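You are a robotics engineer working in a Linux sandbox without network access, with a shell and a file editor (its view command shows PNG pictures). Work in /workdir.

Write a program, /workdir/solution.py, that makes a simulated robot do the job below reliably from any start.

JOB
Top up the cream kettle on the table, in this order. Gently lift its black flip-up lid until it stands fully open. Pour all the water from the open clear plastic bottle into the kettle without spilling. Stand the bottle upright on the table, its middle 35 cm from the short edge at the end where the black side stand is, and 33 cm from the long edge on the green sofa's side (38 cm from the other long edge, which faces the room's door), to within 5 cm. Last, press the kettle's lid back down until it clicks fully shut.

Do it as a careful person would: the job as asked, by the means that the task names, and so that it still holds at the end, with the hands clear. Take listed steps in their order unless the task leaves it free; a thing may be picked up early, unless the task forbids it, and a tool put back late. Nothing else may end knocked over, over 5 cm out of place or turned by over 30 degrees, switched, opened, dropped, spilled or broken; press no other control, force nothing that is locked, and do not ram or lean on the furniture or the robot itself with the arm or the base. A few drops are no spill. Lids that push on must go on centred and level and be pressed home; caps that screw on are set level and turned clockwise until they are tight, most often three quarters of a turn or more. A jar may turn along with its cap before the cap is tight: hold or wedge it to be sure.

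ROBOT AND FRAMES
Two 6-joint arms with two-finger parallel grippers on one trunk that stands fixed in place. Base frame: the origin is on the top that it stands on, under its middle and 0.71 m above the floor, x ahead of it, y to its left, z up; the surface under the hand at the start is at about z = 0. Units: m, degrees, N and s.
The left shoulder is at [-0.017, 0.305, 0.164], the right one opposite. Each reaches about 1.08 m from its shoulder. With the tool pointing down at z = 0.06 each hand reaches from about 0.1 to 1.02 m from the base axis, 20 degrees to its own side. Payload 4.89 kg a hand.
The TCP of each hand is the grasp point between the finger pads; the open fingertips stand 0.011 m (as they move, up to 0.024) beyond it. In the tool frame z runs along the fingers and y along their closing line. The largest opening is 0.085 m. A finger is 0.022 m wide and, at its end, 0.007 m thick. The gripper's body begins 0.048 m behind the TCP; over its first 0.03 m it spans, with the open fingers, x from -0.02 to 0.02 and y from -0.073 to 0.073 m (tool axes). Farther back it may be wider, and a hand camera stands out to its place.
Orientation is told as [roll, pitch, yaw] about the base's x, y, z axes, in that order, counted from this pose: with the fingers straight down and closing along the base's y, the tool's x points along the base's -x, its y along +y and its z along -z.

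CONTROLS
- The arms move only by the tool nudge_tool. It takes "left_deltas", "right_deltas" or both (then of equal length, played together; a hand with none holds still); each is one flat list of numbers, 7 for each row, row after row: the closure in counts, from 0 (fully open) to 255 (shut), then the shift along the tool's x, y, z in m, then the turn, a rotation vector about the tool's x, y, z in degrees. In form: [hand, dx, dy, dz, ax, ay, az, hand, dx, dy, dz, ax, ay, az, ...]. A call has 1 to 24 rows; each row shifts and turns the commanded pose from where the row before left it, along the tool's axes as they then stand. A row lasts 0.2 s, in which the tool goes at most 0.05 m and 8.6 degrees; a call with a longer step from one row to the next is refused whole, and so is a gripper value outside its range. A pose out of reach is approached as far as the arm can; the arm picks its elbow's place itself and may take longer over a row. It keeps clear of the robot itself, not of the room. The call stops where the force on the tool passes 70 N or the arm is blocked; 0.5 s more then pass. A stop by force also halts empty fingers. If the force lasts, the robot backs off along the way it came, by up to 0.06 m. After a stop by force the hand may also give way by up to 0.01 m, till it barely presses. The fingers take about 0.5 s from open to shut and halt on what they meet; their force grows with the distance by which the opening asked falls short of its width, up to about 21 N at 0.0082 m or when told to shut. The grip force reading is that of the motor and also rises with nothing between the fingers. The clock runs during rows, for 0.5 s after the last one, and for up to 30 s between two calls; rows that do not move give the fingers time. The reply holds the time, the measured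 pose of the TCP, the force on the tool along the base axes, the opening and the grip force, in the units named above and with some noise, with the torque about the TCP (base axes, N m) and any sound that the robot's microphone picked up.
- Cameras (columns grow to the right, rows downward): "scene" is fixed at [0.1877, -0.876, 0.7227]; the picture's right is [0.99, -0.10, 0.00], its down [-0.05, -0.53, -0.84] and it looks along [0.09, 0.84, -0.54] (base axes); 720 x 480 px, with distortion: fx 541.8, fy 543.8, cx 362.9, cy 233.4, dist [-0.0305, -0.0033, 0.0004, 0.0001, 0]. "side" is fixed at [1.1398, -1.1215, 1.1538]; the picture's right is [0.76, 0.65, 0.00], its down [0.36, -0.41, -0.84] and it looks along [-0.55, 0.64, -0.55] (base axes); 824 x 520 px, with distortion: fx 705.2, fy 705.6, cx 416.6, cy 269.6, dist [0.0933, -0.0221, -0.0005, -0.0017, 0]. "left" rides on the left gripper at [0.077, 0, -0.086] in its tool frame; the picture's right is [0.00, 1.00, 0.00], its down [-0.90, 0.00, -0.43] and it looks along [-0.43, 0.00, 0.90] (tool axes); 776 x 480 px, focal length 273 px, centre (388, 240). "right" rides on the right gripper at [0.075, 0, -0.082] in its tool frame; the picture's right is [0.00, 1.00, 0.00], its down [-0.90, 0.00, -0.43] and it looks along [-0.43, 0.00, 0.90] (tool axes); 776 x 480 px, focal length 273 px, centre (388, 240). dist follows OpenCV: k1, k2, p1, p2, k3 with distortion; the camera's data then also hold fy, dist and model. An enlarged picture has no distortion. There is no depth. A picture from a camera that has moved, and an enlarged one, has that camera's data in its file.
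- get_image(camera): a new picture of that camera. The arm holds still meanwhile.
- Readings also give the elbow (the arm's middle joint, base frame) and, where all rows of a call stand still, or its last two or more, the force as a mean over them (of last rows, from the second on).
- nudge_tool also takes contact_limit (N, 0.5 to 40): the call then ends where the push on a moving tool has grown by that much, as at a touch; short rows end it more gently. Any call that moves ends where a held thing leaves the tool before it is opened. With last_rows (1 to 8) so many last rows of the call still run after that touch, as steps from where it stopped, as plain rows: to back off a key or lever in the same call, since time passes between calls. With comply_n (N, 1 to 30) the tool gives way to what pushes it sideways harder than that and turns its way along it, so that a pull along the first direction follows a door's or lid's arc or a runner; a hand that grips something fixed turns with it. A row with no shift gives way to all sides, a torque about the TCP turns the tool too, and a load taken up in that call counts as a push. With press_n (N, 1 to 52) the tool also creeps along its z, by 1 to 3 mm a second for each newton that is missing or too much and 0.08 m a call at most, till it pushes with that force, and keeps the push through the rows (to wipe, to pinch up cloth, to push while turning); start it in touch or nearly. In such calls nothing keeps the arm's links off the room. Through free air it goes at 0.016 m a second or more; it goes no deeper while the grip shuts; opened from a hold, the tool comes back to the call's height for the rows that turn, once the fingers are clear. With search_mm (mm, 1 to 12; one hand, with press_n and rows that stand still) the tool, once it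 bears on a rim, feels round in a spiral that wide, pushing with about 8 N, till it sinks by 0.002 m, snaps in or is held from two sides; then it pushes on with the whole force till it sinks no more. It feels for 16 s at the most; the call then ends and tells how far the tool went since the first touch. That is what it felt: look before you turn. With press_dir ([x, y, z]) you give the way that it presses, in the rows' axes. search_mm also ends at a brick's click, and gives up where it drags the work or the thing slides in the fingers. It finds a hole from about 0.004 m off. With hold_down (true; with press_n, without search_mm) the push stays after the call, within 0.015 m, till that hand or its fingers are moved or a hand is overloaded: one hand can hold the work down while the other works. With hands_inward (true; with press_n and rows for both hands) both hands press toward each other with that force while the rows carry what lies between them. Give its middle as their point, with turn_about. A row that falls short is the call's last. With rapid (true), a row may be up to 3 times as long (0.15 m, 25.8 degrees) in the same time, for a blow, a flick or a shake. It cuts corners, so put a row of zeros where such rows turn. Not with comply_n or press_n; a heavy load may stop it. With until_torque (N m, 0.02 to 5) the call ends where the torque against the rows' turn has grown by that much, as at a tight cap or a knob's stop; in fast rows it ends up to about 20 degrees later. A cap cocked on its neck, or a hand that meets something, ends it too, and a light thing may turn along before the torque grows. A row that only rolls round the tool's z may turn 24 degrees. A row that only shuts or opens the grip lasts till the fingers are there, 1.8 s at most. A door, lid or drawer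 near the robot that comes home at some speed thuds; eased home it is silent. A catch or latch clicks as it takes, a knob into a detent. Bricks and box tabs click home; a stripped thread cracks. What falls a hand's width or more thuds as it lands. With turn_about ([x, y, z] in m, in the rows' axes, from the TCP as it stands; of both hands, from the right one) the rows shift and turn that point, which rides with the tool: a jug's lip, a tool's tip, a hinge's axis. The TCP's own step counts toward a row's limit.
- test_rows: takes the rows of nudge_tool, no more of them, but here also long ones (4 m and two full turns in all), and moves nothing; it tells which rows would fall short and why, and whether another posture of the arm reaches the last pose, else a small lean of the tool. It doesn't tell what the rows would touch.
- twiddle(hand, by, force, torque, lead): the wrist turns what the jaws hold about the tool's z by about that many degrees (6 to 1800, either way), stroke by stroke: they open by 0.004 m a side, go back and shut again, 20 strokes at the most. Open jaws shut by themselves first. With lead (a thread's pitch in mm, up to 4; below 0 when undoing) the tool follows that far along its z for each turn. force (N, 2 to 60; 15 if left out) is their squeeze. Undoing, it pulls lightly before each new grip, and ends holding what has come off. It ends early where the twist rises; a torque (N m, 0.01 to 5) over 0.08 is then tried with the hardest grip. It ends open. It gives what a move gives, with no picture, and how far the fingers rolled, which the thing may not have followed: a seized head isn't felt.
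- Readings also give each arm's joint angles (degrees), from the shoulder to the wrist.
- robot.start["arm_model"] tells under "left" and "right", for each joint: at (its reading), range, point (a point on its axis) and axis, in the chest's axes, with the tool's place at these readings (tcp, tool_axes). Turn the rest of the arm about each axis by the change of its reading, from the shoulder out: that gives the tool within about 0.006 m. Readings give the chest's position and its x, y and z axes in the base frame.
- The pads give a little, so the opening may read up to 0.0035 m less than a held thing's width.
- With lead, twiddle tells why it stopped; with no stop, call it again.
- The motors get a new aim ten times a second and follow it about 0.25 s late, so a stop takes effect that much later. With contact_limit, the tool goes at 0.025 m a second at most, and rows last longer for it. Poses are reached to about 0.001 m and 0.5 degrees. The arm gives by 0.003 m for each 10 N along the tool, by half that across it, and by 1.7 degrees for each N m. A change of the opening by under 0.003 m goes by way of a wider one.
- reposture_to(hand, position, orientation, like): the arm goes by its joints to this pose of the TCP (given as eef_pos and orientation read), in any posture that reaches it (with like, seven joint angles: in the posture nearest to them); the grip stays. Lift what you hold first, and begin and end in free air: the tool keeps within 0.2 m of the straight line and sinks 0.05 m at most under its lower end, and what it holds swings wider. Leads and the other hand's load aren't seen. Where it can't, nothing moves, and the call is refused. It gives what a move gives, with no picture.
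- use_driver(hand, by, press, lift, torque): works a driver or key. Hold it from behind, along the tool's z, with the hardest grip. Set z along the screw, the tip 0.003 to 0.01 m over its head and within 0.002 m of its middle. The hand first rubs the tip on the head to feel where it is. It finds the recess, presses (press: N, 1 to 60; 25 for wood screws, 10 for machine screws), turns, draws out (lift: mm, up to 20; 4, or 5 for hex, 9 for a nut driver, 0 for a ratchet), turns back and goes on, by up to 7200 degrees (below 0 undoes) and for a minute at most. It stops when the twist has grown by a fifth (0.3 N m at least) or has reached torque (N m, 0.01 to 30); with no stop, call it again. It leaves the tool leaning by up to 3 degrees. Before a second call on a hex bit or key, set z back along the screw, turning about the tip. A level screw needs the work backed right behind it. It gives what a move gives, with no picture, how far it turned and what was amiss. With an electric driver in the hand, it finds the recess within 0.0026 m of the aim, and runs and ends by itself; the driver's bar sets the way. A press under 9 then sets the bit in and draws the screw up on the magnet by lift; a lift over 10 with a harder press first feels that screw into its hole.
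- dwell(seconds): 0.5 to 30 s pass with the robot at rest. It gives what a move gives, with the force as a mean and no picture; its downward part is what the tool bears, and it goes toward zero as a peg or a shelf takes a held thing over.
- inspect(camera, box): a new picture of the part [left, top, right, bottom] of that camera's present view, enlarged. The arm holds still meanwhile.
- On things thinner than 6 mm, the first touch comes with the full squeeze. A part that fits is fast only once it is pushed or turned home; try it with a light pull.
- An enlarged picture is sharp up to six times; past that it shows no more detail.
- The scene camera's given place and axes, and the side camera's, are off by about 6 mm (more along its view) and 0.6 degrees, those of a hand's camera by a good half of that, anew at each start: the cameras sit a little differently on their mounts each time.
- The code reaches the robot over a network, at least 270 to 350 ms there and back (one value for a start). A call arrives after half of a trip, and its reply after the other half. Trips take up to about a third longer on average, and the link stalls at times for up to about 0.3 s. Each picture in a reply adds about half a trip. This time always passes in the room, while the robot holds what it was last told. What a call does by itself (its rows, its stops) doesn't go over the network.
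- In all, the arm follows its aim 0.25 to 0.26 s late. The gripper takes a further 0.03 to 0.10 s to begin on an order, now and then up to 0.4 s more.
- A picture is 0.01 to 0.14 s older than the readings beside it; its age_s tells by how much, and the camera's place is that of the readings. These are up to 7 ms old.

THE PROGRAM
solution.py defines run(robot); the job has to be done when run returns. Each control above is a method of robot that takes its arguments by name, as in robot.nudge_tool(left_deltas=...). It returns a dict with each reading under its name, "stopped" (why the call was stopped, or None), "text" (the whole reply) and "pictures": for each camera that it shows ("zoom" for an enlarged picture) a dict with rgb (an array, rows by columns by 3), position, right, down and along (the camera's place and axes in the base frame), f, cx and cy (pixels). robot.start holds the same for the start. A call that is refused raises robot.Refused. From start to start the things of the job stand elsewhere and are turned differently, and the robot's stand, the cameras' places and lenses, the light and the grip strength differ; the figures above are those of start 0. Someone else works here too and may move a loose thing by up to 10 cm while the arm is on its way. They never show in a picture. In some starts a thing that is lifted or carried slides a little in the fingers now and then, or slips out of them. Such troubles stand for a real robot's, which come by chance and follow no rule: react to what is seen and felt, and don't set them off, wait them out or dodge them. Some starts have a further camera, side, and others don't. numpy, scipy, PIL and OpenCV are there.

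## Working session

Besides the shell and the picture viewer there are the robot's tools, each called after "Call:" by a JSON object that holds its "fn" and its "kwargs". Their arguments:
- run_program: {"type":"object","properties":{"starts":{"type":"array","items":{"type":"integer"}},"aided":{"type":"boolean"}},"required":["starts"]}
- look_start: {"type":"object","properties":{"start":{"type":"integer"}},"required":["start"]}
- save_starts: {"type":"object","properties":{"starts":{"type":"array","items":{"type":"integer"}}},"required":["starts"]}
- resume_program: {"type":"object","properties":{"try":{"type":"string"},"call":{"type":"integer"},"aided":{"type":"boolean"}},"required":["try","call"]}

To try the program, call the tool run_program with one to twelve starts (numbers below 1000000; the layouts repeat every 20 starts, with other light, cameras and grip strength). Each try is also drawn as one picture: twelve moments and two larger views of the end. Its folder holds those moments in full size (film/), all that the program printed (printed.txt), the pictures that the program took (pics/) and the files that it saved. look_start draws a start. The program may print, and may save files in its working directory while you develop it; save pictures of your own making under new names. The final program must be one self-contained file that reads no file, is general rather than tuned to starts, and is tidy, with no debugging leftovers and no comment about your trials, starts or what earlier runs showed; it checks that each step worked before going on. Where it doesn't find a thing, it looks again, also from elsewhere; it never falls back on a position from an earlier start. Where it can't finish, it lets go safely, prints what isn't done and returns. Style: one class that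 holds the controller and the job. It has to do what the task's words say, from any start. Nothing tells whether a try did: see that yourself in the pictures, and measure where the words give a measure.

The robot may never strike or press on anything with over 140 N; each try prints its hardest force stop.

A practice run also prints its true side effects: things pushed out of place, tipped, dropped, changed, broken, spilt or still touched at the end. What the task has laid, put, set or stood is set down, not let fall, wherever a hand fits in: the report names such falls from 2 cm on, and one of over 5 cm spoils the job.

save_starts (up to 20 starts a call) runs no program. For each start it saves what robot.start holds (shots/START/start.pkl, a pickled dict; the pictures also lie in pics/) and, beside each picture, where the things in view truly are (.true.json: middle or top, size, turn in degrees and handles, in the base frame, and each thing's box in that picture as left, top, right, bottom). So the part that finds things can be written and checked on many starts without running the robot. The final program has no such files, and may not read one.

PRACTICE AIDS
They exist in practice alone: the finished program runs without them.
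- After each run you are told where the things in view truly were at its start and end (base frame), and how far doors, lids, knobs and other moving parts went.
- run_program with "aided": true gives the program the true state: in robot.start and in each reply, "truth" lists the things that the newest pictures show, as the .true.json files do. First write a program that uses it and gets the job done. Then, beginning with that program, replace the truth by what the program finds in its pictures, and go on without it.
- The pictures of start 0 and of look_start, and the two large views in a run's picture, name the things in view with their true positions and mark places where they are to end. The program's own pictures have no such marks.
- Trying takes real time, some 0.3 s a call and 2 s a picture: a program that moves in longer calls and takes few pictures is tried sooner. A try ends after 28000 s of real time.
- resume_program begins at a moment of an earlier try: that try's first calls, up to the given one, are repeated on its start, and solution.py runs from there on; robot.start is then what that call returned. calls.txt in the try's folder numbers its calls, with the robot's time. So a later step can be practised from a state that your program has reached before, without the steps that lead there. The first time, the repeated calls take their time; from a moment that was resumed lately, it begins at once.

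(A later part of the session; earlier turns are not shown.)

```bash
cd /workdir; cat src/p1_geom.py src/p3_class.py
```

```text
"""Top up the kettle: lift its lid, pour the bottle into it, stand the bottle at its place, shut the lid.

The file holds the geometry of the arms and the things, the fitting of the things' outlines to pictures,
and the class that drives the robot through the job.
Lengths are in metres, angles in degrees, and poses are 4 x 4 matrices in the base frame.
"""
from itertools import product

import cv2
import numpy as np
from scipy.spatial.distance import cdist
from scipy.spatial.transform import Rotation

X, Y, Z = np.eye(3)

# The right arm; the left one is its mirror image.
OTHER = {'left': 'right', 'right': 'left'}
MIRROR = {'left': np.array([1., -1., 1.]), 'right': np.ones(3)}
ARM_BASE = np.array([0.06, -0.42, 0.164])
UPPER_ARM, FOREARM, WRIST_OFFSET, WRIST, TOOL = 0.425, 0.392, 0.134, 0.1, 0.242
SHOULDER_END, SHOULDER_RADIUS = 0.157, 0.061
JOINT_LOW = np.array([-100., -70., 16., -60., 20., -170.])
JOINT_HIGH = np.array([130., 100., 156., 265., 160., 170.])
JOINT_WEIGHT = np.array([1.0, 1.0, 0.8, 0.5, 0.4, 0.25])  # how much room a degree of each joint sweeps
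FOLDED = np.array([-15., 48., 33., 90.])  # the second to fifth joints of an arm that is out of the way
HAND_DOWN = np.diag([-1., 1., -1., 1.])
HAND_CAMERA = np.array([0.077, 0., -0.086])
GRIPPER_ROW = 395  # from this row down, a hand's camera shows its own gripper
FULL_OPENING = 0.085
MARGIN = 0.02  # the gap that the arms keep on their way
SHOULDER_GAP, SHOULDER_SQUEEZE = 0.007, -0.008  # the same for a shoulder, and at a pinch, within the cylinders' slack

# The kettle: origin at the middle of its foot, x toward its handle.
RIM_HEIGHT, LID_RADIUS, LID_OPEN = 0.197, 0.059, 82.
HINGE = np.array([0.061, 0., 0.199])
KNOB = np.array([-0.0135, 0., 0.222])
KNOB_WIDTH, KNOB_DEPTH = 0.024, 0.015
# How the hand may lean on the knob with the lid shut and open, the handiest first.
KNOB_LEANS = [(0., 45.), (0., 30.), (15., 50.), (-15., 20.), (0., 15.), (-25., 10.), (-25., 2.)]
# Cylinders to keep clear of, as two ends and a radius: body, spout, handle and switch; lid and knob.
KETTLE_BULK = [((0, 0, 0), (0, 0, 0.06), 0.079), ((0, 0, 0.06), (0, 0, 0.11), 0.075),
               ((0, 0, 0.11), (0, 0, 0.155), 0.0695), ((0, 0, 0.155), (0, 0, RIM_HEIGHT), 0.0645),
               ((-0.05, 0, 0.16), (-0.05, 0, 0.182), 0.024), ((-0.056, 0, 0.182), (-0.056, 0, RIM_HEIGHT), 0.026),
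               ((0.124, 0, 0.035), (0.122, 0, 0.19), 0.015), ((0.06, 0, 0.18), (0.122, 0, 0.18), 0.013),
               ((0.07, 0, 0.053), (0.124, 0, 0.053), 0.013),
               ((0.048, -0.087, 0), (0.048, -0.087, 0.035), 0.027)]
LID_BULK = [((0, 0, 0.192), (0, 0, 0.208), LID_RADIUS), ((KNOB[0], 0, 0.208), (KNOB[0], 0, 0.229), 0.013)]

# The bottle: origin at the middle of its foot.
BOTTLE_HEIGHT, BOTTLE_RADIUS, MOUTH_RADIUS = 0.213, 0.032, 0.012
BOTTLE_BULK = [((0, 0, 0), (0, 0, 0.15), BOTTLE_RADIUS + 0.002), ((0, 0, 0.15), (0, 0, BOTTLE_HEIGHT), 0.024)]
GRASP_HEIGHT, GRASP_SLOPES, GRIPPED_WIDTH, CARRY_HEIGHT = 0.08, (12., 24.), 0.059, 0.035

# The table: origin at the corner between the sofa's side and the side stand's end.
TABLE_OUTLINE = np.array([[0., 0.], [0.53, 0.], [0.708, 0.153], [0.708, 1.38], [0.53, 1.533], [0., 1.533]])
GOAL_ON_TABLE = np.array([0.33, 0.35, 0.])
# The side stand beyond the table's one end, and the small things at its other.
SUNDRIES_BULK = [((0, y, 0.04), (0.55, y, 0.04), 0.1) for y in (-0.12, -0.26, 1.46)]
# The robot's mast between the arms.
MAST_BULK = [((-0.02, -0.015, 0), (-0.02, -0.015, 0.1), 0.075), ((-0.03, -0.015, 0.1), (-0.2, -0.015, 0.85), 0.022),
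             ((-0.16, -0.015, 0.76), (-0.16, -0.015, 0.95), 0.1)]

# A pour: the bottle's tilt, its lip's distance before the kettle's middle, and the lip's height.
POUR = np.array([[0, 0.140, 0.330], [20, 0.095, 0.315], [40, 0.050, 0.295], [55, 0.024, 0.278], [70, 0.020, 0.256],
                 [80, 0.020, 0.243], [90, 0.020, 0.232], [105, 0.018, 0.222], [122, 0.016, 0.218]])
DRY_TILT, LAST_TILT = 55, 122  # no water runs before the one, and none is left at the other

# The share of a thing's outline that pictures have to bear out for it to count as seen.
SEEN = 0.27


def require(condition, trouble):
    """Ends the present step with this trouble unless the condition holds."""
    if not condition:
        raise RuntimeError(trouble)


# ---- Poses

def shift(x=0., y=0., z=0.):
    """Poses that shift by these amounts; the arguments broadcast."""
    offset = np.stack(np.broadcast_arrays(x, y, z), -1)
    pose = np.tile(np.eye(4), offset.shape[:-1] + (1, 1))
    pose[..., :3, 3] = offset
    return pose


def spin(axis, degrees):
    """Poses that turn about an axis by these angles."""
    angle = np.radians(np.asarray(degrees, float))[..., None, None]
    cross = np.cross(np.eye(3), axis)
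    pose = np.tile(np.eye(4), angle.shape[:-2] + (1, 1))
    pose[..., :3, :3] += np.sin(angle) * cross + (1 - np.cos(angle)) * cross @ cross
    return pose


def standing(x, y, yaw=0.):
    """The pose of a thing that stands on the table."""
    return shift(x, y) @ spin(Z, yaw)


def resting(x, y, heading=None):
    """The bottle's pose on the table: standing or, with a heading, lying with its mouth that way and its x down."""
    if heading is None:
        return standing(x, y)
    return standing(x, y, heading) @ shift(-GRASP_HEIGHT, 0., BOTTLE_RADIUS) @ spin(Y, 90.)


def near(a, b, distance):
    """Whether two poses lie within this distance and ten degrees of each other."""
    return np.linalg.norm((a - b)[:3, 3]) < distance and np.linalg.norm((a - b)[:3, :3]) < 0.25


def apply(pose, points):
    """Points given in a pose's axes, in the base frame."""
    points = np.asarray(points, float)
    moved = np.atleast_2d(points) @ np.swapaxes(pose[..., :3, :3], -1, -2) + pose[..., None, :3, 3]
    return moved[..., 0, :] if points.ndim == 1 else moved


def dot(a, b):
    return np.einsum('...i,...i', a, b)


def unit(vectors):
    return vectors / np.maximum(np.linalg.norm(vectors, axis=-1, keepdims=True), 1e-12)


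def wrap(degrees, low):
    return (degrees - low) % 360. + low


def combinations(*values):
    """Every combination of the values, one in each row."""
    return np.column_stack([grid.ravel() for grid in np.meshgrid(*values, indexing='ij')])


def lid_pose(angle):
    """What opening the lid by this angle does to its points, in the kettle's axes."""
    return shift(*HINGE) @ spin(Y, angle) @ shift(*-HINGE)


def knob_grasp(angle, lean, roll):
    """The tool on the knob in the kettle's axes: closing along the hinge, leaning toward the handle."""
    knob = np.moveaxis(apply(lid_pose(angle), KNOB), -1, 0)
    return shift(*knob) @ spin(Y, lean) @ HAND_DOWN @ spin(Z, roll) @ shift(z=-KNOB_DEPTH)


def bottle_grasp(slope):
    """The tool on the bottle in the bottle's axes: pointing along x and this much down, camera on top."""
    return shift(z=GRASP_HEIGHT) @ spin(Y, 90. + slope) @ spin(Z, 180.) @ shift(z=-0.003)


def pouring(tilt, twist):
    """The bottle's poses in a pour along +x over the origin, turned by twist about its own axis."""
    before, height = (np.interp(tilt, POUR[:, 0], column) for column in POUR.T[1:])
    return shift(-before, 0., height) @ spin(Y, tilt) @ shift(-MOUTH_RADIUS, 0., -BOTTLE_HEIGHT) @ spin(Z, twist)


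# ---- The arms

def arm_chain(joints):
    """The right arm's elbow, forearm end, wrist centre, and the axes that the links lie along."""
    q = np.radians(joints)[..., None]
    out = np.cos(q[:, 0]) * X + np.sin(q[:, 0]) * Y
    across = np.cross(Z, out)
    forearm, hand = q[:, 1] + q[:, 2], q[:, 1] + q[:, 2] - q[:, 3]
    elbow = ARM_BASE + UPPER_ARM * (np.sin(q[:, 1]) * out + np.cos(q[:, 1]) * Z)
    end = elbow + FOREARM * (np.sin(forearm) * out + np.cos(forearm) * Z)
    link = np.cos(hand) * out - np.sin(hand) * Z
    tool_z = np.cos(q[:, 4]) * across - np.sin(q[:, 4]) * np.cross(link, across)
    tool_x = -np.cos(q[:, 5]) * link - np.sin(q[:, 5]) * np.cross(tool_z, link)
    return elbow, end, end + WRIST_OFFSET * across + WRIST * link, across, link, tool_x, tool_z


def forward(hand, joints):
    """The tool's poses at these rows of joint angles."""
    _, _, wrist, _, _, tool_x, tool_z = (v * MIRROR[hand] for v in arm_chain(np.atleast_2d(joints)))
    pose = shift(*(wrist + TOOL * tool_z).T)
    pose[:, :3, :3] = np.stack([tool_x, np.cross(tool_z, tool_x), tool_z], -1)
    return pose


def inverse(hand, poses):
    """Joint angles for these tool poses, elbow up and wrist unflipped; NaN where there are none."""
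    tool_x, tool_z, tip = (poses[..., :3, i] * MIRROR[hand] for i in (0, 2, 3))
    wrist = tip - TOOL * tool_z - ARM_BASE
    x, y = wrist[..., 0], wrist[..., 1]
    with np.errstate(invalid='ignore', divide='ignore'):
        q1 = np.arctan2(y, x) - np.arcsin(WRIST_OFFSET / np.hypot(x, y))
        out = np.cos(q1)[..., None] * X + np.sin(q1)[..., None] * Y
        q5 = np.arccos(dot(tool_z, np.cross(Z, out)))
        pitch = np.arctan2(-dot(tool_z, out), -tool_z[..., 2])
        link = np.cos(pitch)[..., None] * out - np.sin(pitch)[..., None] * Z
        reach, height = dot(wrist - WRIST * link, out), (wrist - WRIST * link)[..., 2]
        q3 = np.arccos((reach ** 2 + height ** 2 - UPPER_ARM ** 2 - FOREARM ** 2) / (2 * UPPER_ARM * FOREARM))
        q2 = np.arctan2(reach, height) - np.arctan2(FOREARM * np.sin(q3), UPPER_ARM + FOREARM * np.cos(q3))
        q6 = np.arctan2(-dot(tool_x, np.cross(tool_z, link)), -dot(tool_x, link))
        joints = np.degrees(np.stack([q1, q2, q3, q2 + q3 - pitch, q5, q6], -1))
        joints = wrap(joints, (JOINT_LOW + JOINT_HIGH) / 2 - 180.)
        joints[~np.all((joints >= JOINT_LOW) & (joints <= JOINT_HIGH), -1)] = np.nan
    return joints


def stiffness(joints):
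    """By how many degrees the elbow or the wrist comes too near to straight for easy steering."""
    return np.maximum(42. - np.nan_to_num(np.minimum(joints[..., 2], joints[..., 4])), 0.)


def faces_inward(joints):
    """Whether the tool points back toward the arm's base.

    An upright bottle is always held so, as the wrist can't change over without tilting it.
    """
    return joints[..., 3] < joints[..., 1] + joints[..., 2]


def arm_balls(hand, joints, opening, load=None):
    """Balls that wrap the arm: centres for each row of joint angles, radii, and the part each belongs to.

    load is the pose of a held bottle in the tool's axes.
    """
    joints = np.atleast_2d(joints)
    elbow, end, wrist, across, link, _, tool_z = arm_chain(joints)
    base, up = np.broadcast_to(ARM_BASE, elbow.shape), np.broadcast_to(Z, elbow.shape)
    links = [('base', base, up, (-0.14, -0.09, -0.04, 0.015), 0.065),
             ('shoulder', base, across, (0.07, 0.115, SHOULDER_END), SHOULDER_RADIUS),
             ('upper', base + 0.138 * across, elbow - base, np.linspace(0.08, 0.92, 12), 0.064),
             ('elbow', elbow, across, (0.01, 0.057, 0.104, 0.15), 0.066),
             ('forearm', elbow + 0.007 * across, end - elbow, np.linspace(0.13, 0.9, 9), np.linspace(0.058, 0.045, 9)),
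             ('wrist 1', end, across, (-0.012, 0.04, 0.09), 0.046),
             ('wrist 2', wrist, link, (-0.115, -0.06), 0.046),
             ('wrist 3', wrist, tool_z, (-0.015, 0.03, 0.075), 0.046)]
    balls = [(part, (origin + along * way) * MIRROR[hand], radius)
             for part, origin, way, places, radii in links for along, radius in np.broadcast(places, radii)]
    gripper = [((0., 0., -0.125), 0.044), ((0., 0., -0.085), 0.042), ((0.08, 0., -0.095), 0.026),
               ((0.05, 0., -0.11), 0.015), ((-0.04, 0., -0.093), 0.028)]
    finger = [(0.052, -0.078, 0.022), (0.014 + opening / 2, -0.04, 0.022),
              (0.005 + opening / 2, -0.012, 0.014), (0.004 + opening / 2, 0.008, 0.014)]
    gripper += [((0., side * y, z), radius) for side in (-1, 1) for y, z, radius in finger]
    tool = forward(hand, joints)
    balls += [('hand', apply(tool, point), radius) for point, radius in gripper]
    if load is not None:
        heights = 0.018, 0.052, 0.086, 0.12, 0.15, 0.175, 0.2
        girths = 0.037, 0.036, 0.036, 0.035, 0.028, 0.02, 0.017
        balls += [('load', apply(tool @ load, height * Z), radius) for height, radius in zip(heights, girths)]
    parts, centres, radii = zip(*balls)
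    return np.stack(centres, 1), np.array(radii), np.array(parts)


def own_gap(joints, centres, radii, parts):
    """The least gap between an arm's own balls; it also counts as small where the wrist comes over the base."""
    _, _, wrist, across, *_ = arm_chain(joints)
    least = dot(wrist - ARM_BASE, np.cross(across, Z)) - 0.07
    for outer, inner in ((('wrist 2', 'wrist 3', 'hand', 'load'), ('base', 'shoulder', 'upper')),
                         (('hand', 'load'), ('elbow', 'forearm', 'wrist 1'))):
        outer, inner = np.isin(parts, outer), np.isin(parts, inner)
        apart = np.linalg.norm(centres[:, outer, None] - centres[:, None, inner], axis=-1)
        least = np.minimum(least, (apart - radii[outer, None] - radii[inner]).min((1, 2)))
    return least


def placed_bulk(pose, cylinders):
    """A thing's cylinders with the thing at this pose."""
    return [(apply(pose, start), apply(pose, end), radius) for start, end, radius in cylinders]


def cylinder_distance(points, start, end, radius):
    """How far the points lie outside a cylinder."""
    start, end = np.asarray(start), np.asarray(end)
    length = np.linalg.norm(end - start)
    offset = points - (start + end) / 2
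    along = offset @ ((end - start) / length)
    radial = np.sqrt(np.maximum(dot(offset, offset) - along ** 2, 0.)) - radius
    axial = np.abs(along) - length / 2
    return np.hypot(np.maximum(radial, 0.), np.maximum(axial, 0.)) + np.minimum(np.maximum(radial, axial), 0.)


def find_route(start, goal, low, high, weight, gaps, margin, rng):
    """A short free path between two states, as closely spaced states; None if none is found.

    A random tree grows from each end till the two meet; then the path is straightened.
    Only near an end that is itself tight may the gap be less than the margin.
    """
    ends = np.array([start, goal])
    least = np.array([gaps(end[None])[0] for end in ends]) - 0.002

    def is_free(states):
        needed = (least + 0.0004 * cdist(states * weight, ends * weight)).min(1)
        return gaps(states) > np.minimum(needed, margin)

    def line(a, b):
        return np.linspace(a, b, int(np.linalg.norm((b - a) * weight) / 1.5) + 2)

    def grow(tree, toward):
        nearest = min(tree, key=lambda path: np.linalg.norm((path[-1] - toward) * weight))
        states = line(nearest[-1], toward)
        blocked = np.flatnonzero(~is_free(states))
        reached = states[1:max(blocked[0] - 1, 0)] if len(blocked) else states[1:]
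        if len(reached):
            tree.append(np.vstack([nearest, reached]))
        return len(reached) > 0, len(blocked) == 0

    def connect():
        trees = [start[None]], [goal[None]]
        for attempt in range(500):
            own, far = trees[attempt % 2], trees[1 - attempt % 2]
< truncated lines 308-451 >
...self.lid), LID_BULK)
        if self.bottle is not None and not laden:
            things['bottle'] = placed_bulk(resting(*self.bottle), BOTTLE_BULK)
        return things

    def swing_range(self, hand, things, gap):
        """How far the first joint can turn each way before the shoulder, which sticks out low, meets something."""
        cylinders = [cylinder for name in ('kettle', 'lid', 'bottle') for cylinder in things.get(name, ())]
        limits = []
        for end in (JOINT_LOW[0], JOINT_HIGH[0]):
            angles = np.linspace(self.joints(hand)[0], end, 80)
            shoulder = (ARM_BASE + apply(spin(Z, angles), SHOULDER_END * Y)) * MIRROR[hand]
            gaps = np.min([np.ones(80)] + [cylinder_distance(shoulder, *cylinder) for cylinder in cylinders], 0)
            blocked = np.flatnonzero((np.diff(gaps) < 0.) & (gaps[1:] < SHOULDER_RADIUS + gap))
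            limits.append(angles[blocked[0]] if len(blocked) else end)
        return limits[0] - 0.5, limits[1] + 0.5

    def clearance(self, hand, joints, touch=(), load=None, other=None, opening=FULL_OPENING, shoulder=SHOULDER_GAP):
        """The least gap round the arm for each row of joint angles; -1 where a row is out of reach.

        touch names what the hand itself may come near; other are postures of the other arm, if not its present one.
        """
        joints, things, far = np.asarray(joints), self.obstacles(laden=load is not None), OTHER[hand]
        low, high = self.swing_range(hand, things, shoulder)
        valid = (joints[..., 0] >= low) & (joints[..., 0] <= high)
        far_arms, far_radii, _ = arm_balls(far, self.joints(far) if other is None else other, FULL_OPENING,
                                           self.load[far])
        found = []
        for chunk in np.array_split(joints[valid], valid.sum() * len(far_arms) // 1500 + 1):
            centres, radii, parts = arm_balls(hand, chunk, opening, load)
            gap = np.where(np.isin(parts, ('base', 'load')), 1., centres[..., 2])
            for name, cylinders in things.items():
                spared = np.isin(parts, ('base', 'shoulder', 'hand') if name in touch else ('base', 'shoulder'))
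                for cylinder in cylinders:
                    gap = np.where(spared, gap, np.minimum(gap, cylinder_distance(centres, *cylinder)))
            to_far = cdist(centres.reshape(-1, 3), far_arms.reshape(-1, 3)) - np.tile(far_radii, len(far_arms))
            gap = np.minimum(gap, to_far.min(1).reshape(gap.shape) - MARGIN) - radii
            found.append(np.minimum(gap.min(1), own_gap(chunk, centres, radii, parts)))
        gaps = np.full(valid.shape, -1.)
        gaps[valid] = np.concatenate(found)
        return gaps

    def judge(self, hand, poses, **setting):
        """Joint angles and least gap for each row of poses; a row that the arm can't run smoothly gets -1."""
        joints = inverse(hand, poses)
        joints[~(np.abs(np.diff(joints, axis=-2)) < 70.).all((-1, -2))] = np.nan
        return joints, self.clearance(hand, joints, **setting).min(-1)

    def free_part(self, hand, poses, gap, **setting):
        """These poses up to the first that leaves less than the gap, and less than the very first one does."""
        gaps = self.clearance(hand, inverse(hand, poses), **setting)
        return poses[:1 + np.cumprod(gaps[1:] > np.clip(gaps[0] - 0.001, 0., gap)).sum()]

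    def folded(self, hand):
        """The posture that keeps an arm high and out of the way without swinging its shoulder."""
        joints = self.joints(hand)
        return np.array([joints[0], *FOLDED, np.clip(joints[5], -160., 160.)])

    def route(self, *problem):
        """A path as find_route gives it: with ample room if there is one, else with less."""
        path = find_route(*problem, 1.25 * MARGIN, self.rng)
        return find_route(*problem, 0.6 * MARGIN, self.rng) if path is None else path

    def travel(self, hand, goals):
        """Takes the hand to the first of these postures that it finds a way to; tells whether there was one.

        A held bottle stays clear of the table on the way, and its mouth above its foot.
        """
        def gaps(joints):
            least = self.clearance(hand, joints, load=self.load[hand])
            if self.load[hand] is None:
                return least
            foot, mouth = apply(forward(hand, joints) @ self.load[hand], [0. * Z, BOTTLE_HEIGHT * Z])[..., 2].T
            return np.min([least, foot - BOTTLE_RADIUS, MARGIN + mouth - foot], 0)

        for goal in np.reshape(goals, (-1, 6))[:4]:
            if np.abs(goal - self.joints(hand)).max() < 1.:
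                return True
            path = self.route(self.joints(hand), goal, JOINT_LOW, JOINT_HIGH, JOINT_WEIGHT, gaps)
            if path is not None:
                self.move(hand, forward(hand, path[1:]), step=0.035, turn=7.5)
                return True
        return False

    def fold(self, hand):
        """Takes an arm out of the way: up, and if the other arm is there, also aside."""
        postures = self.folded(hand) + np.outer((0., -20., 20., -40.), np.eye(6)[0])
        require(self.travel(hand, postures), f'there is no free way to fold the {hand} arm')

    def free_shoulder(self, hand):
        """Where a thing hems a shoulder in, swings the folded arm slowly inward past it, if it just gets by."""
        hemmed, stuck = (self.swing_range(hand, self.obstacles(), gap)[1] for gap in (SHOULDER_GAP, SHOULDER_SQUEEZE))
        beyond = hemmed + 40.
        if stuck > beyond:
            self.fold(OTHER[hand])
            self.fold(hand)
            postures = np.linspace(self.joints(hand), [beyond, *self.joints(hand)[1:]], 30)
            if self.clearance(hand, postures, shoulder=SHOULDER_SQUEEZE).min() > 0.:
                self.move(hand, forward(hand, postures), turn=1.5)

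    def back_off(self, hand, distance):
        """Opens the fingers and draws the hand back along them as far as there is room, rising if that gives more."""
        self.grip(hand, FULL_OPENING)
        along = np.linspace(0., distance, 13)
        lines = [shift(z=rise * along) @ self.pose(hand) @ shift(z=-along) for rise in (0., 0.5, 1.2)]
        ways = [self.free_part(hand, line, 0.6 * MARGIN, touch=('bottle', 'kettle', 'lid')) for line in lines]
        self.move(hand, max(ways, key=len), step=0.015)

    # ---- Choosing how to reach

    def effort(self, hand, joints):
        """How far these postures are from the arm's present one."""
        return np.nan_to_num(np.linalg.norm((joints - self.joints(hand)) * JOINT_WEIGHT, axis=-1), nan=1e3)

    def viewpoints(self, hand, target, other):
        """Postures from which the hand's camera sees a point past these postures of the other arm, the best first.

        After setbacks chance has a say, so that the next look is from elsewhere.
        """
        ring = np.arange(0., 360., 30.)
        distance, slant, side, roll = combinations((0.3, 0.4, 0.52), (20., 35., 50., 65.), ring, ring).T
        cameras = shift(*target) @ spin(Z, side) @ spin(Y, slant) @ shift(z=distance)
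        joints = inverse(hand, cameras @ HAND_DOWN @ spin(Z, roll) @ spin(Y, 12.) @ shift(*-HAND_CAMERA))
        gaps = self.clearance(hand, joints, other=other)
        sight = np.asarray(target) + np.linspace(0.2, 1., 12)[:, None, None] * (cameras[:, :3, 3] - target)
        arms, radii, _ = arm_balls(OTHER[hand], other, FULL_OPENING)
        past = [(cdist(sight.reshape(-1, 3), arm) - radii).min(1).reshape(12, -1).min(0) for arm in arms]
        chance = self.rng.uniform(0., 60. * min(self.setbacks, 2), len(gaps))
        cost = (self.effort(hand, joints) + 0.5 * slant + 200 * distance + chance
                - 1500 * np.minimum(gaps, 0.04) - 2500 * np.minimum(past, 0.07).mean(0))
        return joints[[i for i in np.argsort(cost) if gaps[i] > MARGIN]]

    def knob_pose(self, hold, angle):
        """The tool's poses on the knob at these lid angles; a hold is its leans at shut and open, and its roll."""
        leans, roll = hold
        return standing(*self.kettle) @ knob_grasp(angle, np.interp(angle, (0., LID_OPEN), leans), roll)

    def plan_lid(self):
        """Ways to swing the lid by its knob, the best first: hand, hold, and the length of the straight run-up."""
        angles = np.array([0., 0., 20., 40., 60., LID_OPEN, LID_OPEN])
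        ways = []
        for hand, leans, roll, run_up in product(OTHER, KNOB_LEANS, (0., 180.), (0.09, 0.05)):
            poses = self.knob_pose((leans, roll), angles) @ shift(z=[-run_up, 0., 0., 0., 0., 0., -run_up])
            joints, gap = self.judge(hand, poses, touch=('lid', 'kettle'), other=self.folded(OTHER[hand]), opening=0.05)
            if gap > MARGIN / 2:
                effort = self.effort(hand, joints[-1 if self.lid > LID_OPEN / 2 else 0])
                cost = 25 * KNOB_LEANS.index(leans) + 0.2 * effort - 4000 * min(gap, 0.035) - 3000 * run_up
                ways.append((cost, hand, (leans, roll), run_up))
        return [way[1:] for way in sorted(ways)]

    def plan_stand(self, hand, place, grasp):
        """Ways to take or leave the bottle at a place, the best first: cost and the hand's turn about the bottle."""
        fallen = len(place) > 2
        turns = np.zeros(1) if fallen else np.arange(0., 360., 7.5)
        tool = (resting(*place) @ spin(Z, turns) @ grasp)[:, None]
        other = self.folded(OTHER[hand])
        present, self.bottle = self.bottle, place
        joints, empty = self.judge(hand, tool @ shift(z=[-0.12, -0.06, 0.]), touch=('bottle',), other=other)
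        self.bottle = present
        _, laden = self.judge(hand, shift(z=[0., CARRY_HEIGHT]) @ tool, load=np.linalg.inv(grasp), other=other)
        gaps = np.where(fallen | faces_inward(joints[:, -1]), np.minimum(empty, laden + 0.007), -1.)
        cost = 2000 * np.maximum(0.035 - gaps, 0.) + stiffness(joints).max(-1) + 0.1 * np.abs(turns - 180.)
        return [(cost[i], turns[i]) for i in np.argsort(cost) if gaps[i] > 0.5 * MARGIN]

    def plan_carry(self, hand, goal):
        """The upright bottle's poses on a free way to a goal, low where there is room; or None."""
        def state(pose):
            turn = np.degrees(np.arctan2(pose[1, 0], pose[0, 0]))
            return np.array([*pose[:2, 3], max(pose[2, 3], CARRY_HEIGHT), wrap(turn, 0.)])

        def poses(states):
            return shift(*states.T[:3]) @ spin(Z, states.T[3])

        def gaps(states):
            joints = inverse(hand, poses(states) @ self.grasp(hand))
            joints[1:][~(np.abs(np.diff(joints, axis=0)) < 20.).all(1)] = np.nan
            return self.clearance(hand, joints, load=self.load[hand])

        low = 0.1, max(self.table[1] + 0.1, -0.7), CARRY_HEIGHT, 0.
        high = self.table[0] + 0.68, 0.5, 0.3, 360.
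        weight = np.array([150., 150., 250., 0.4])
        path = self.route(state(self.held_pose(hand)), state(goal), low, high, weight, gaps)
        return None if path is None else poses(path)

    def pour_poses(self, heading, twist, tilt):
        """The bottle's poses in a pour along a heading, over that part of the mouth which the lid leaves free."""
        return standing(*apply(standing(*self.kettle), -0.003 * X)[:2], heading) @ pouring(tilt, twist)

    def plan_pour(self, hand, grasp):
        """Ways to pour with a grasp, the best first: cost and the bottle's pose at each degree of tilt.

        Heading and twist may change by a notch from one tilt to the next; the heading only before water runs.
        """
        notch = 15.
        notches = np.arange(0., 360., notch)
        setting = dict(load=np.linalg.inv(grasp), other=self.folded(OTHER[hand]), opening=2 * BOTTLE_RADIUS)
        joints = inverse(hand, self.pour_poses(notches[:, None, None], notches[:, None], POUR[:, 0]) @ grasp)
        gaps = self.clearance(hand, joints, **setting)
        pitching = np.cos(np.radians(notches[:, None])) ** 2
        cost = 1500 * np.maximum(0.018 - gaps, 0.) + 0.3 * stiffness(joints) + 3 * pitching
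        cost[gaps < 0.55 * MARGIN] = np.inf
        total, choices = np.where(faces_inward(joints[:, :, 0]), cost[..., 0], np.inf), []
        if self.load[hand] is not None:
            total = total + 0.25 * self.effort(hand, joints[:, :, 0])
        for level in range(1, len(POUR)):
            steps = [(a, b) for a in (0, -1, 1) for b in (0, -1, 1) if a == 0 or POUR[level, 0] <= DRY_TILT]
            totals = []
            for step in steps:
                jump = np.abs(np.roll(joints[:, :, level - 1], step, (0, 1)) - joints[:, :, level]).max(-1)
                change = 5 * np.abs(step).sum() + np.where(jump < 60., 0.05 * jump, np.inf)
                totals.append(np.roll(total, step, (0, 1)) + change)
            total = np.min(totals, 0) + cost[..., level]
            choices.append(np.array(steps)[np.argmin(totals, 0)])
        ways, tilts = [], np.arange(LAST_TILT + 1)
        for end in np.argsort(total, None)[:12]:
            if np.isfinite(total.flat[end]):
                cells = [np.array(np.unravel_index(end, total.shape))]
                for choice in reversed(choices):
                    cells.insert(0, cells[0] - choice[tuple(cells[0] % len(notches))])
                heading, twist = (np.interp(tilts, POUR[:, 0], notch * counts) for counts in np.transpose(cells))
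                poses = self.pour_poses(heading, twist, tilts)
                if self.judge(hand, poses @ grasp, **setting)[1] > 0.45 * MARGIN:
                    ways.append((total.flat[end], poses))
        return ways

    def choose_grasp(self, places, pours=None):
        """The best hand and slope that serve at all these places, and for pouring if its costs are given; or None."""
        ways = []
        for hand, slope in product(OTHER, GRASP_SLOPES):
            if pours is None or (hand, slope) in pours:
                stands = [self.plan_stand(hand, place, bottle_grasp(slope)) for place in places]
                if all(stands):
                    cost = sum(way[0][0] for way in stands) + (pours[hand, slope] if pours else 0.)
                    ways.append((cost + slope, hand, slope))
        return min(ways)[1:] if ways else None

    def goals(self):
        """The place where the bottle is to stand, then places just beside it, for when there is no room for the arm."""
        beside = apply(spin(Z, (-45., -90., 0., 45., -135.)), 0.025 * X)
        return list(apply(standing(*self.table), GOAL_ON_TABLE + np.vstack([np.zeros(3), beside]))[:, :2])

    def spare_places(self):
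        """Free places on the table where the bottle could change hands, those between the arms first."""
        places = combinations((0.42, 0.34, 0.5), (-0.1, 0., -0.2, 0.1, -0.3, 0.2, -0.4))
        return [place for place in sorted(places, key=lambda place: abs(place[1] + 0.08) + abs(place[0] - 0.42))
                if np.linalg.norm(place - self.kettle[:2]) > 0.22 and place[0] < self.table[0] + 0.63]
```

```bash
cd /workdir; sed -n 305,348p src/p1_geom.py; sed -n 1,110p src/p3_class.py
```

```text
        trees = [start[None]], [goal[None]]
        for attempt in range(500):
            own, far = trees[attempt % 2], trees[1 - attempt % 2]
            toward = own[rng.integers(len(own))][-1] + rng.normal(size=len(start)) * 18. / weight
            if grow(own, np.clip(toward, low, high))[0] and grow(far, own[-1][-1])[1]:
                return straighten(np.vstack([trees[0][-1], trees[1][-1][-2::-1]]))
        return None

    def straighten(path):
        for _ in range(70):
            first, last = np.sort(rng.choice(len(path), 2, replace=False))
            cut = line(path[first], path[last])
            if len(cut) < last - first + 1 and is_free(cut).all():
                path = np.vstack([path[:first], cut, path[last + 1:]])
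        return path

    if least[0] < -0.03 or least[1] < 0.:
        return None
    if is_free(line(start, goal)).all():
        return line(start, goal)
    path = connect()
    return path if path is None else min((way for way in (path, connect(), connect()) if way is not None), key=len)


def eased_rows(poses, step, turn):
    """Rows of shifts and turns that lead through the poses, in calls that start and end softly."""
    def difference(a, b):
        relative = np.linalg.inv(a) @ b
        return relative[:, :3, 3], Rotation.from_matrix(relative[:, :3, :3]).as_rotvec(degrees=True)

    shifts, turns = difference(poses[:-1], poses[1:])
    effort = np.maximum(np.linalg.norm(shifts, axis=1) / step, np.linalg.norm(turns, axis=1) / turn) + 1e-6
    marks = np.concatenate([[0.], np.cumsum(effort)])
    calls = int(marks[-1] / 20) + 1
    count = int(marks[-1] / calls) + 4
    speeds = np.minimum(1., np.minimum(np.arange(1, count + 1), np.arange(count, 0, -1)) / 3)
    stops = np.concatenate([[0.], np.cumsum(np.tile(speeds, calls))])
    place = np.interp(stops / stops[-1] * marks[-1], marks, np.arange(len(poses)))
    index = np.minimum(place.astype(int), len(poses) - 2)
    share = (place - index)[:, None]
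    between = shift(*(share * shifts[index]).T)
    between[:, :3, :3] = Rotation.from_rotvec(share * turns[index], degrees=True).as_matrix()
    samples = poses[index] @ between
    return np.split(np.hstack(difference(samples[:-1], samples[1:])), calls)


class KettleJob:
    """Drives the two arms, keeps what is known of the room, and does the job."""

    def __init__(self, robot):
        self.robot = robot
        self.state = robot.start
        self.fixed_cameras = [camera for camera in robot.start['pictures'] if camera not in OTHER]
        self.rng = np.random.default_rng(0)
        # For each hand: the opening and the pose last asked for, its camera's offset, and the held bottle's pose in it.
        self.opening = dict.fromkeys(OTHER, FULL_OPENING)
        self.aim = {hand: self.pose(hand) for hand in OTHER}
        self.mount = dict.fromkeys(OTHER)
        self.load = dict.fromkeys(OTHER)
        # Where the things were last seen: place and turn of the table and the kettle, place of the bottle unless held.
        self.table = self.kettle = self.bottle = self.taken_from = None
        self.lid = 0.
        # How far the job has come.
        self.tare = self.full_weight = 0.
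        self.opened = self.poured = self.spilt = self.clicked = self.shut = self.cleared = False
        self.cannot_pour = None
        self.setbacks = 0

    # ---- Readings and moves

    def pose(self, hand):
        pose = shift(*self.state[hand + '_eef_pos'])
        pose[:3, :3] = Rotation.from_euler('xyz', self.state[hand + '_orientation'], degrees=True).as_matrix()
        return pose @ HAND_DOWN

    def joints(self, hand):
        """The arm's six joint angles; the third of the seven readings belongs to no joint."""
        return np.delete(self.state[hand + '_joint angles'], 2)

    def width(self, hand):
        return self.state[hand + '_width']

    def held_pose(self, hand):
        """The held bottle's pose."""
        return self.pose(hand) @ self.load[hand]

    def grasp(self, hand):
        """The tool's pose in the held bottle's axes."""
        return np.linalg.inv(self.load[hand])

    def borne(self, hand):
        """The downward force on the resting hand."""
        self.state = self.robot.dwell(seconds=1.5)
        return -self.state[hand + '_mean force'][2]

    def weight(self, hand):
        """What the held bottle weighs."""
        return self.borne(hand) - self.tare

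    def nudge(self, hand, rows, **options):
        """Plays rows of shifts and turns with the present grip; tells whether the call was stopped."""
        closure = round(255 * (1 - self.opening[hand] / FULL_OPENING))
        flat = [float(value) for row in rows for value in (closure, *row)]
        self.state = self.robot.nudge_tool(**{hand + '_deltas': flat}, **options)
        self.clicked |= any('heard' in line and 'click' in line for line in self.state['text'].splitlines())
        return bool(self.state['stopped'])

    def grip(self, hand, opening):
        """Asks for this opening and gives the width that the fingers come to."""
        self.opening[hand] = opening
        self.nudge(hand, np.zeros((3, 6)))
        return self.width(hand)

    def glide(self, hand, poses, step=0.03, turn=6., touching=False, **options):
        """Leads the tool through the poses, by at most step and turn in a row; tells whether it was stopped.

        While it touches something the arm gives a little, so the way then starts at the last aim.
        """
        start = self.aim[hand] if touching else self.pose(hand)
        poses = np.concatenate([[start], np.reshape(poses, (-1, 4, 4))])
        for rows in eased_rows(poses, step, turn):
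            if self.nudge(hand, rows, **options):
                self.aim[hand] = self.pose(hand)
                return True
        self.aim[hand] = poses[-1]
        return False

    def move(self, hand, poses, **pace):
        """A glide through free air, which has to arrive."""
        stopped = self.glide(hand, poses, **pace)
        require(not stopped, f'the {hand} hand was stopped: {self.state["stopped"]}')
        require(np.linalg.norm((self.pose(hand) - self.aim[hand])[:3, 3]) < 0.015, f'the {hand} hand did not arrive')

    def settle(self, hand):
        """Makes up what the last move fell short by."""
        self.move(hand, self.aim[hand])

    # ---- Keeping clear

    def obstacles(self, laden=False):
        """Cylinders round the things that are known, by name; the bottle is none to the arm that carries it."""
        things = {'mast': MAST_BULK}
        if self.table is not None:
            kettle = standing(*self.kettle)
            things['sundries'] = placed_bulk(standing(*self.table), SUNDRIES_BULK)
            things['kettle'] = placed_bulk(kettle, KETTLE_BULK)
            things['lid'] = placed_bulk(kettle @ lid_pose(self.lid), LID_BULK)
        if self.bottle is not None and not laden:
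            things['bottle'] = placed_bulk(resting(*self.bottle), BOTTLE_BULK)
        return things

    def swing_range(self, hand, things, gap):
        """How far the first joint can turn each way before the shoulder, which sticks out low, meets something."""
        cylinders = [cylinder for name in ('kettle', 'lid', 'bottle') for cylinder in things.get(name, ())]
```

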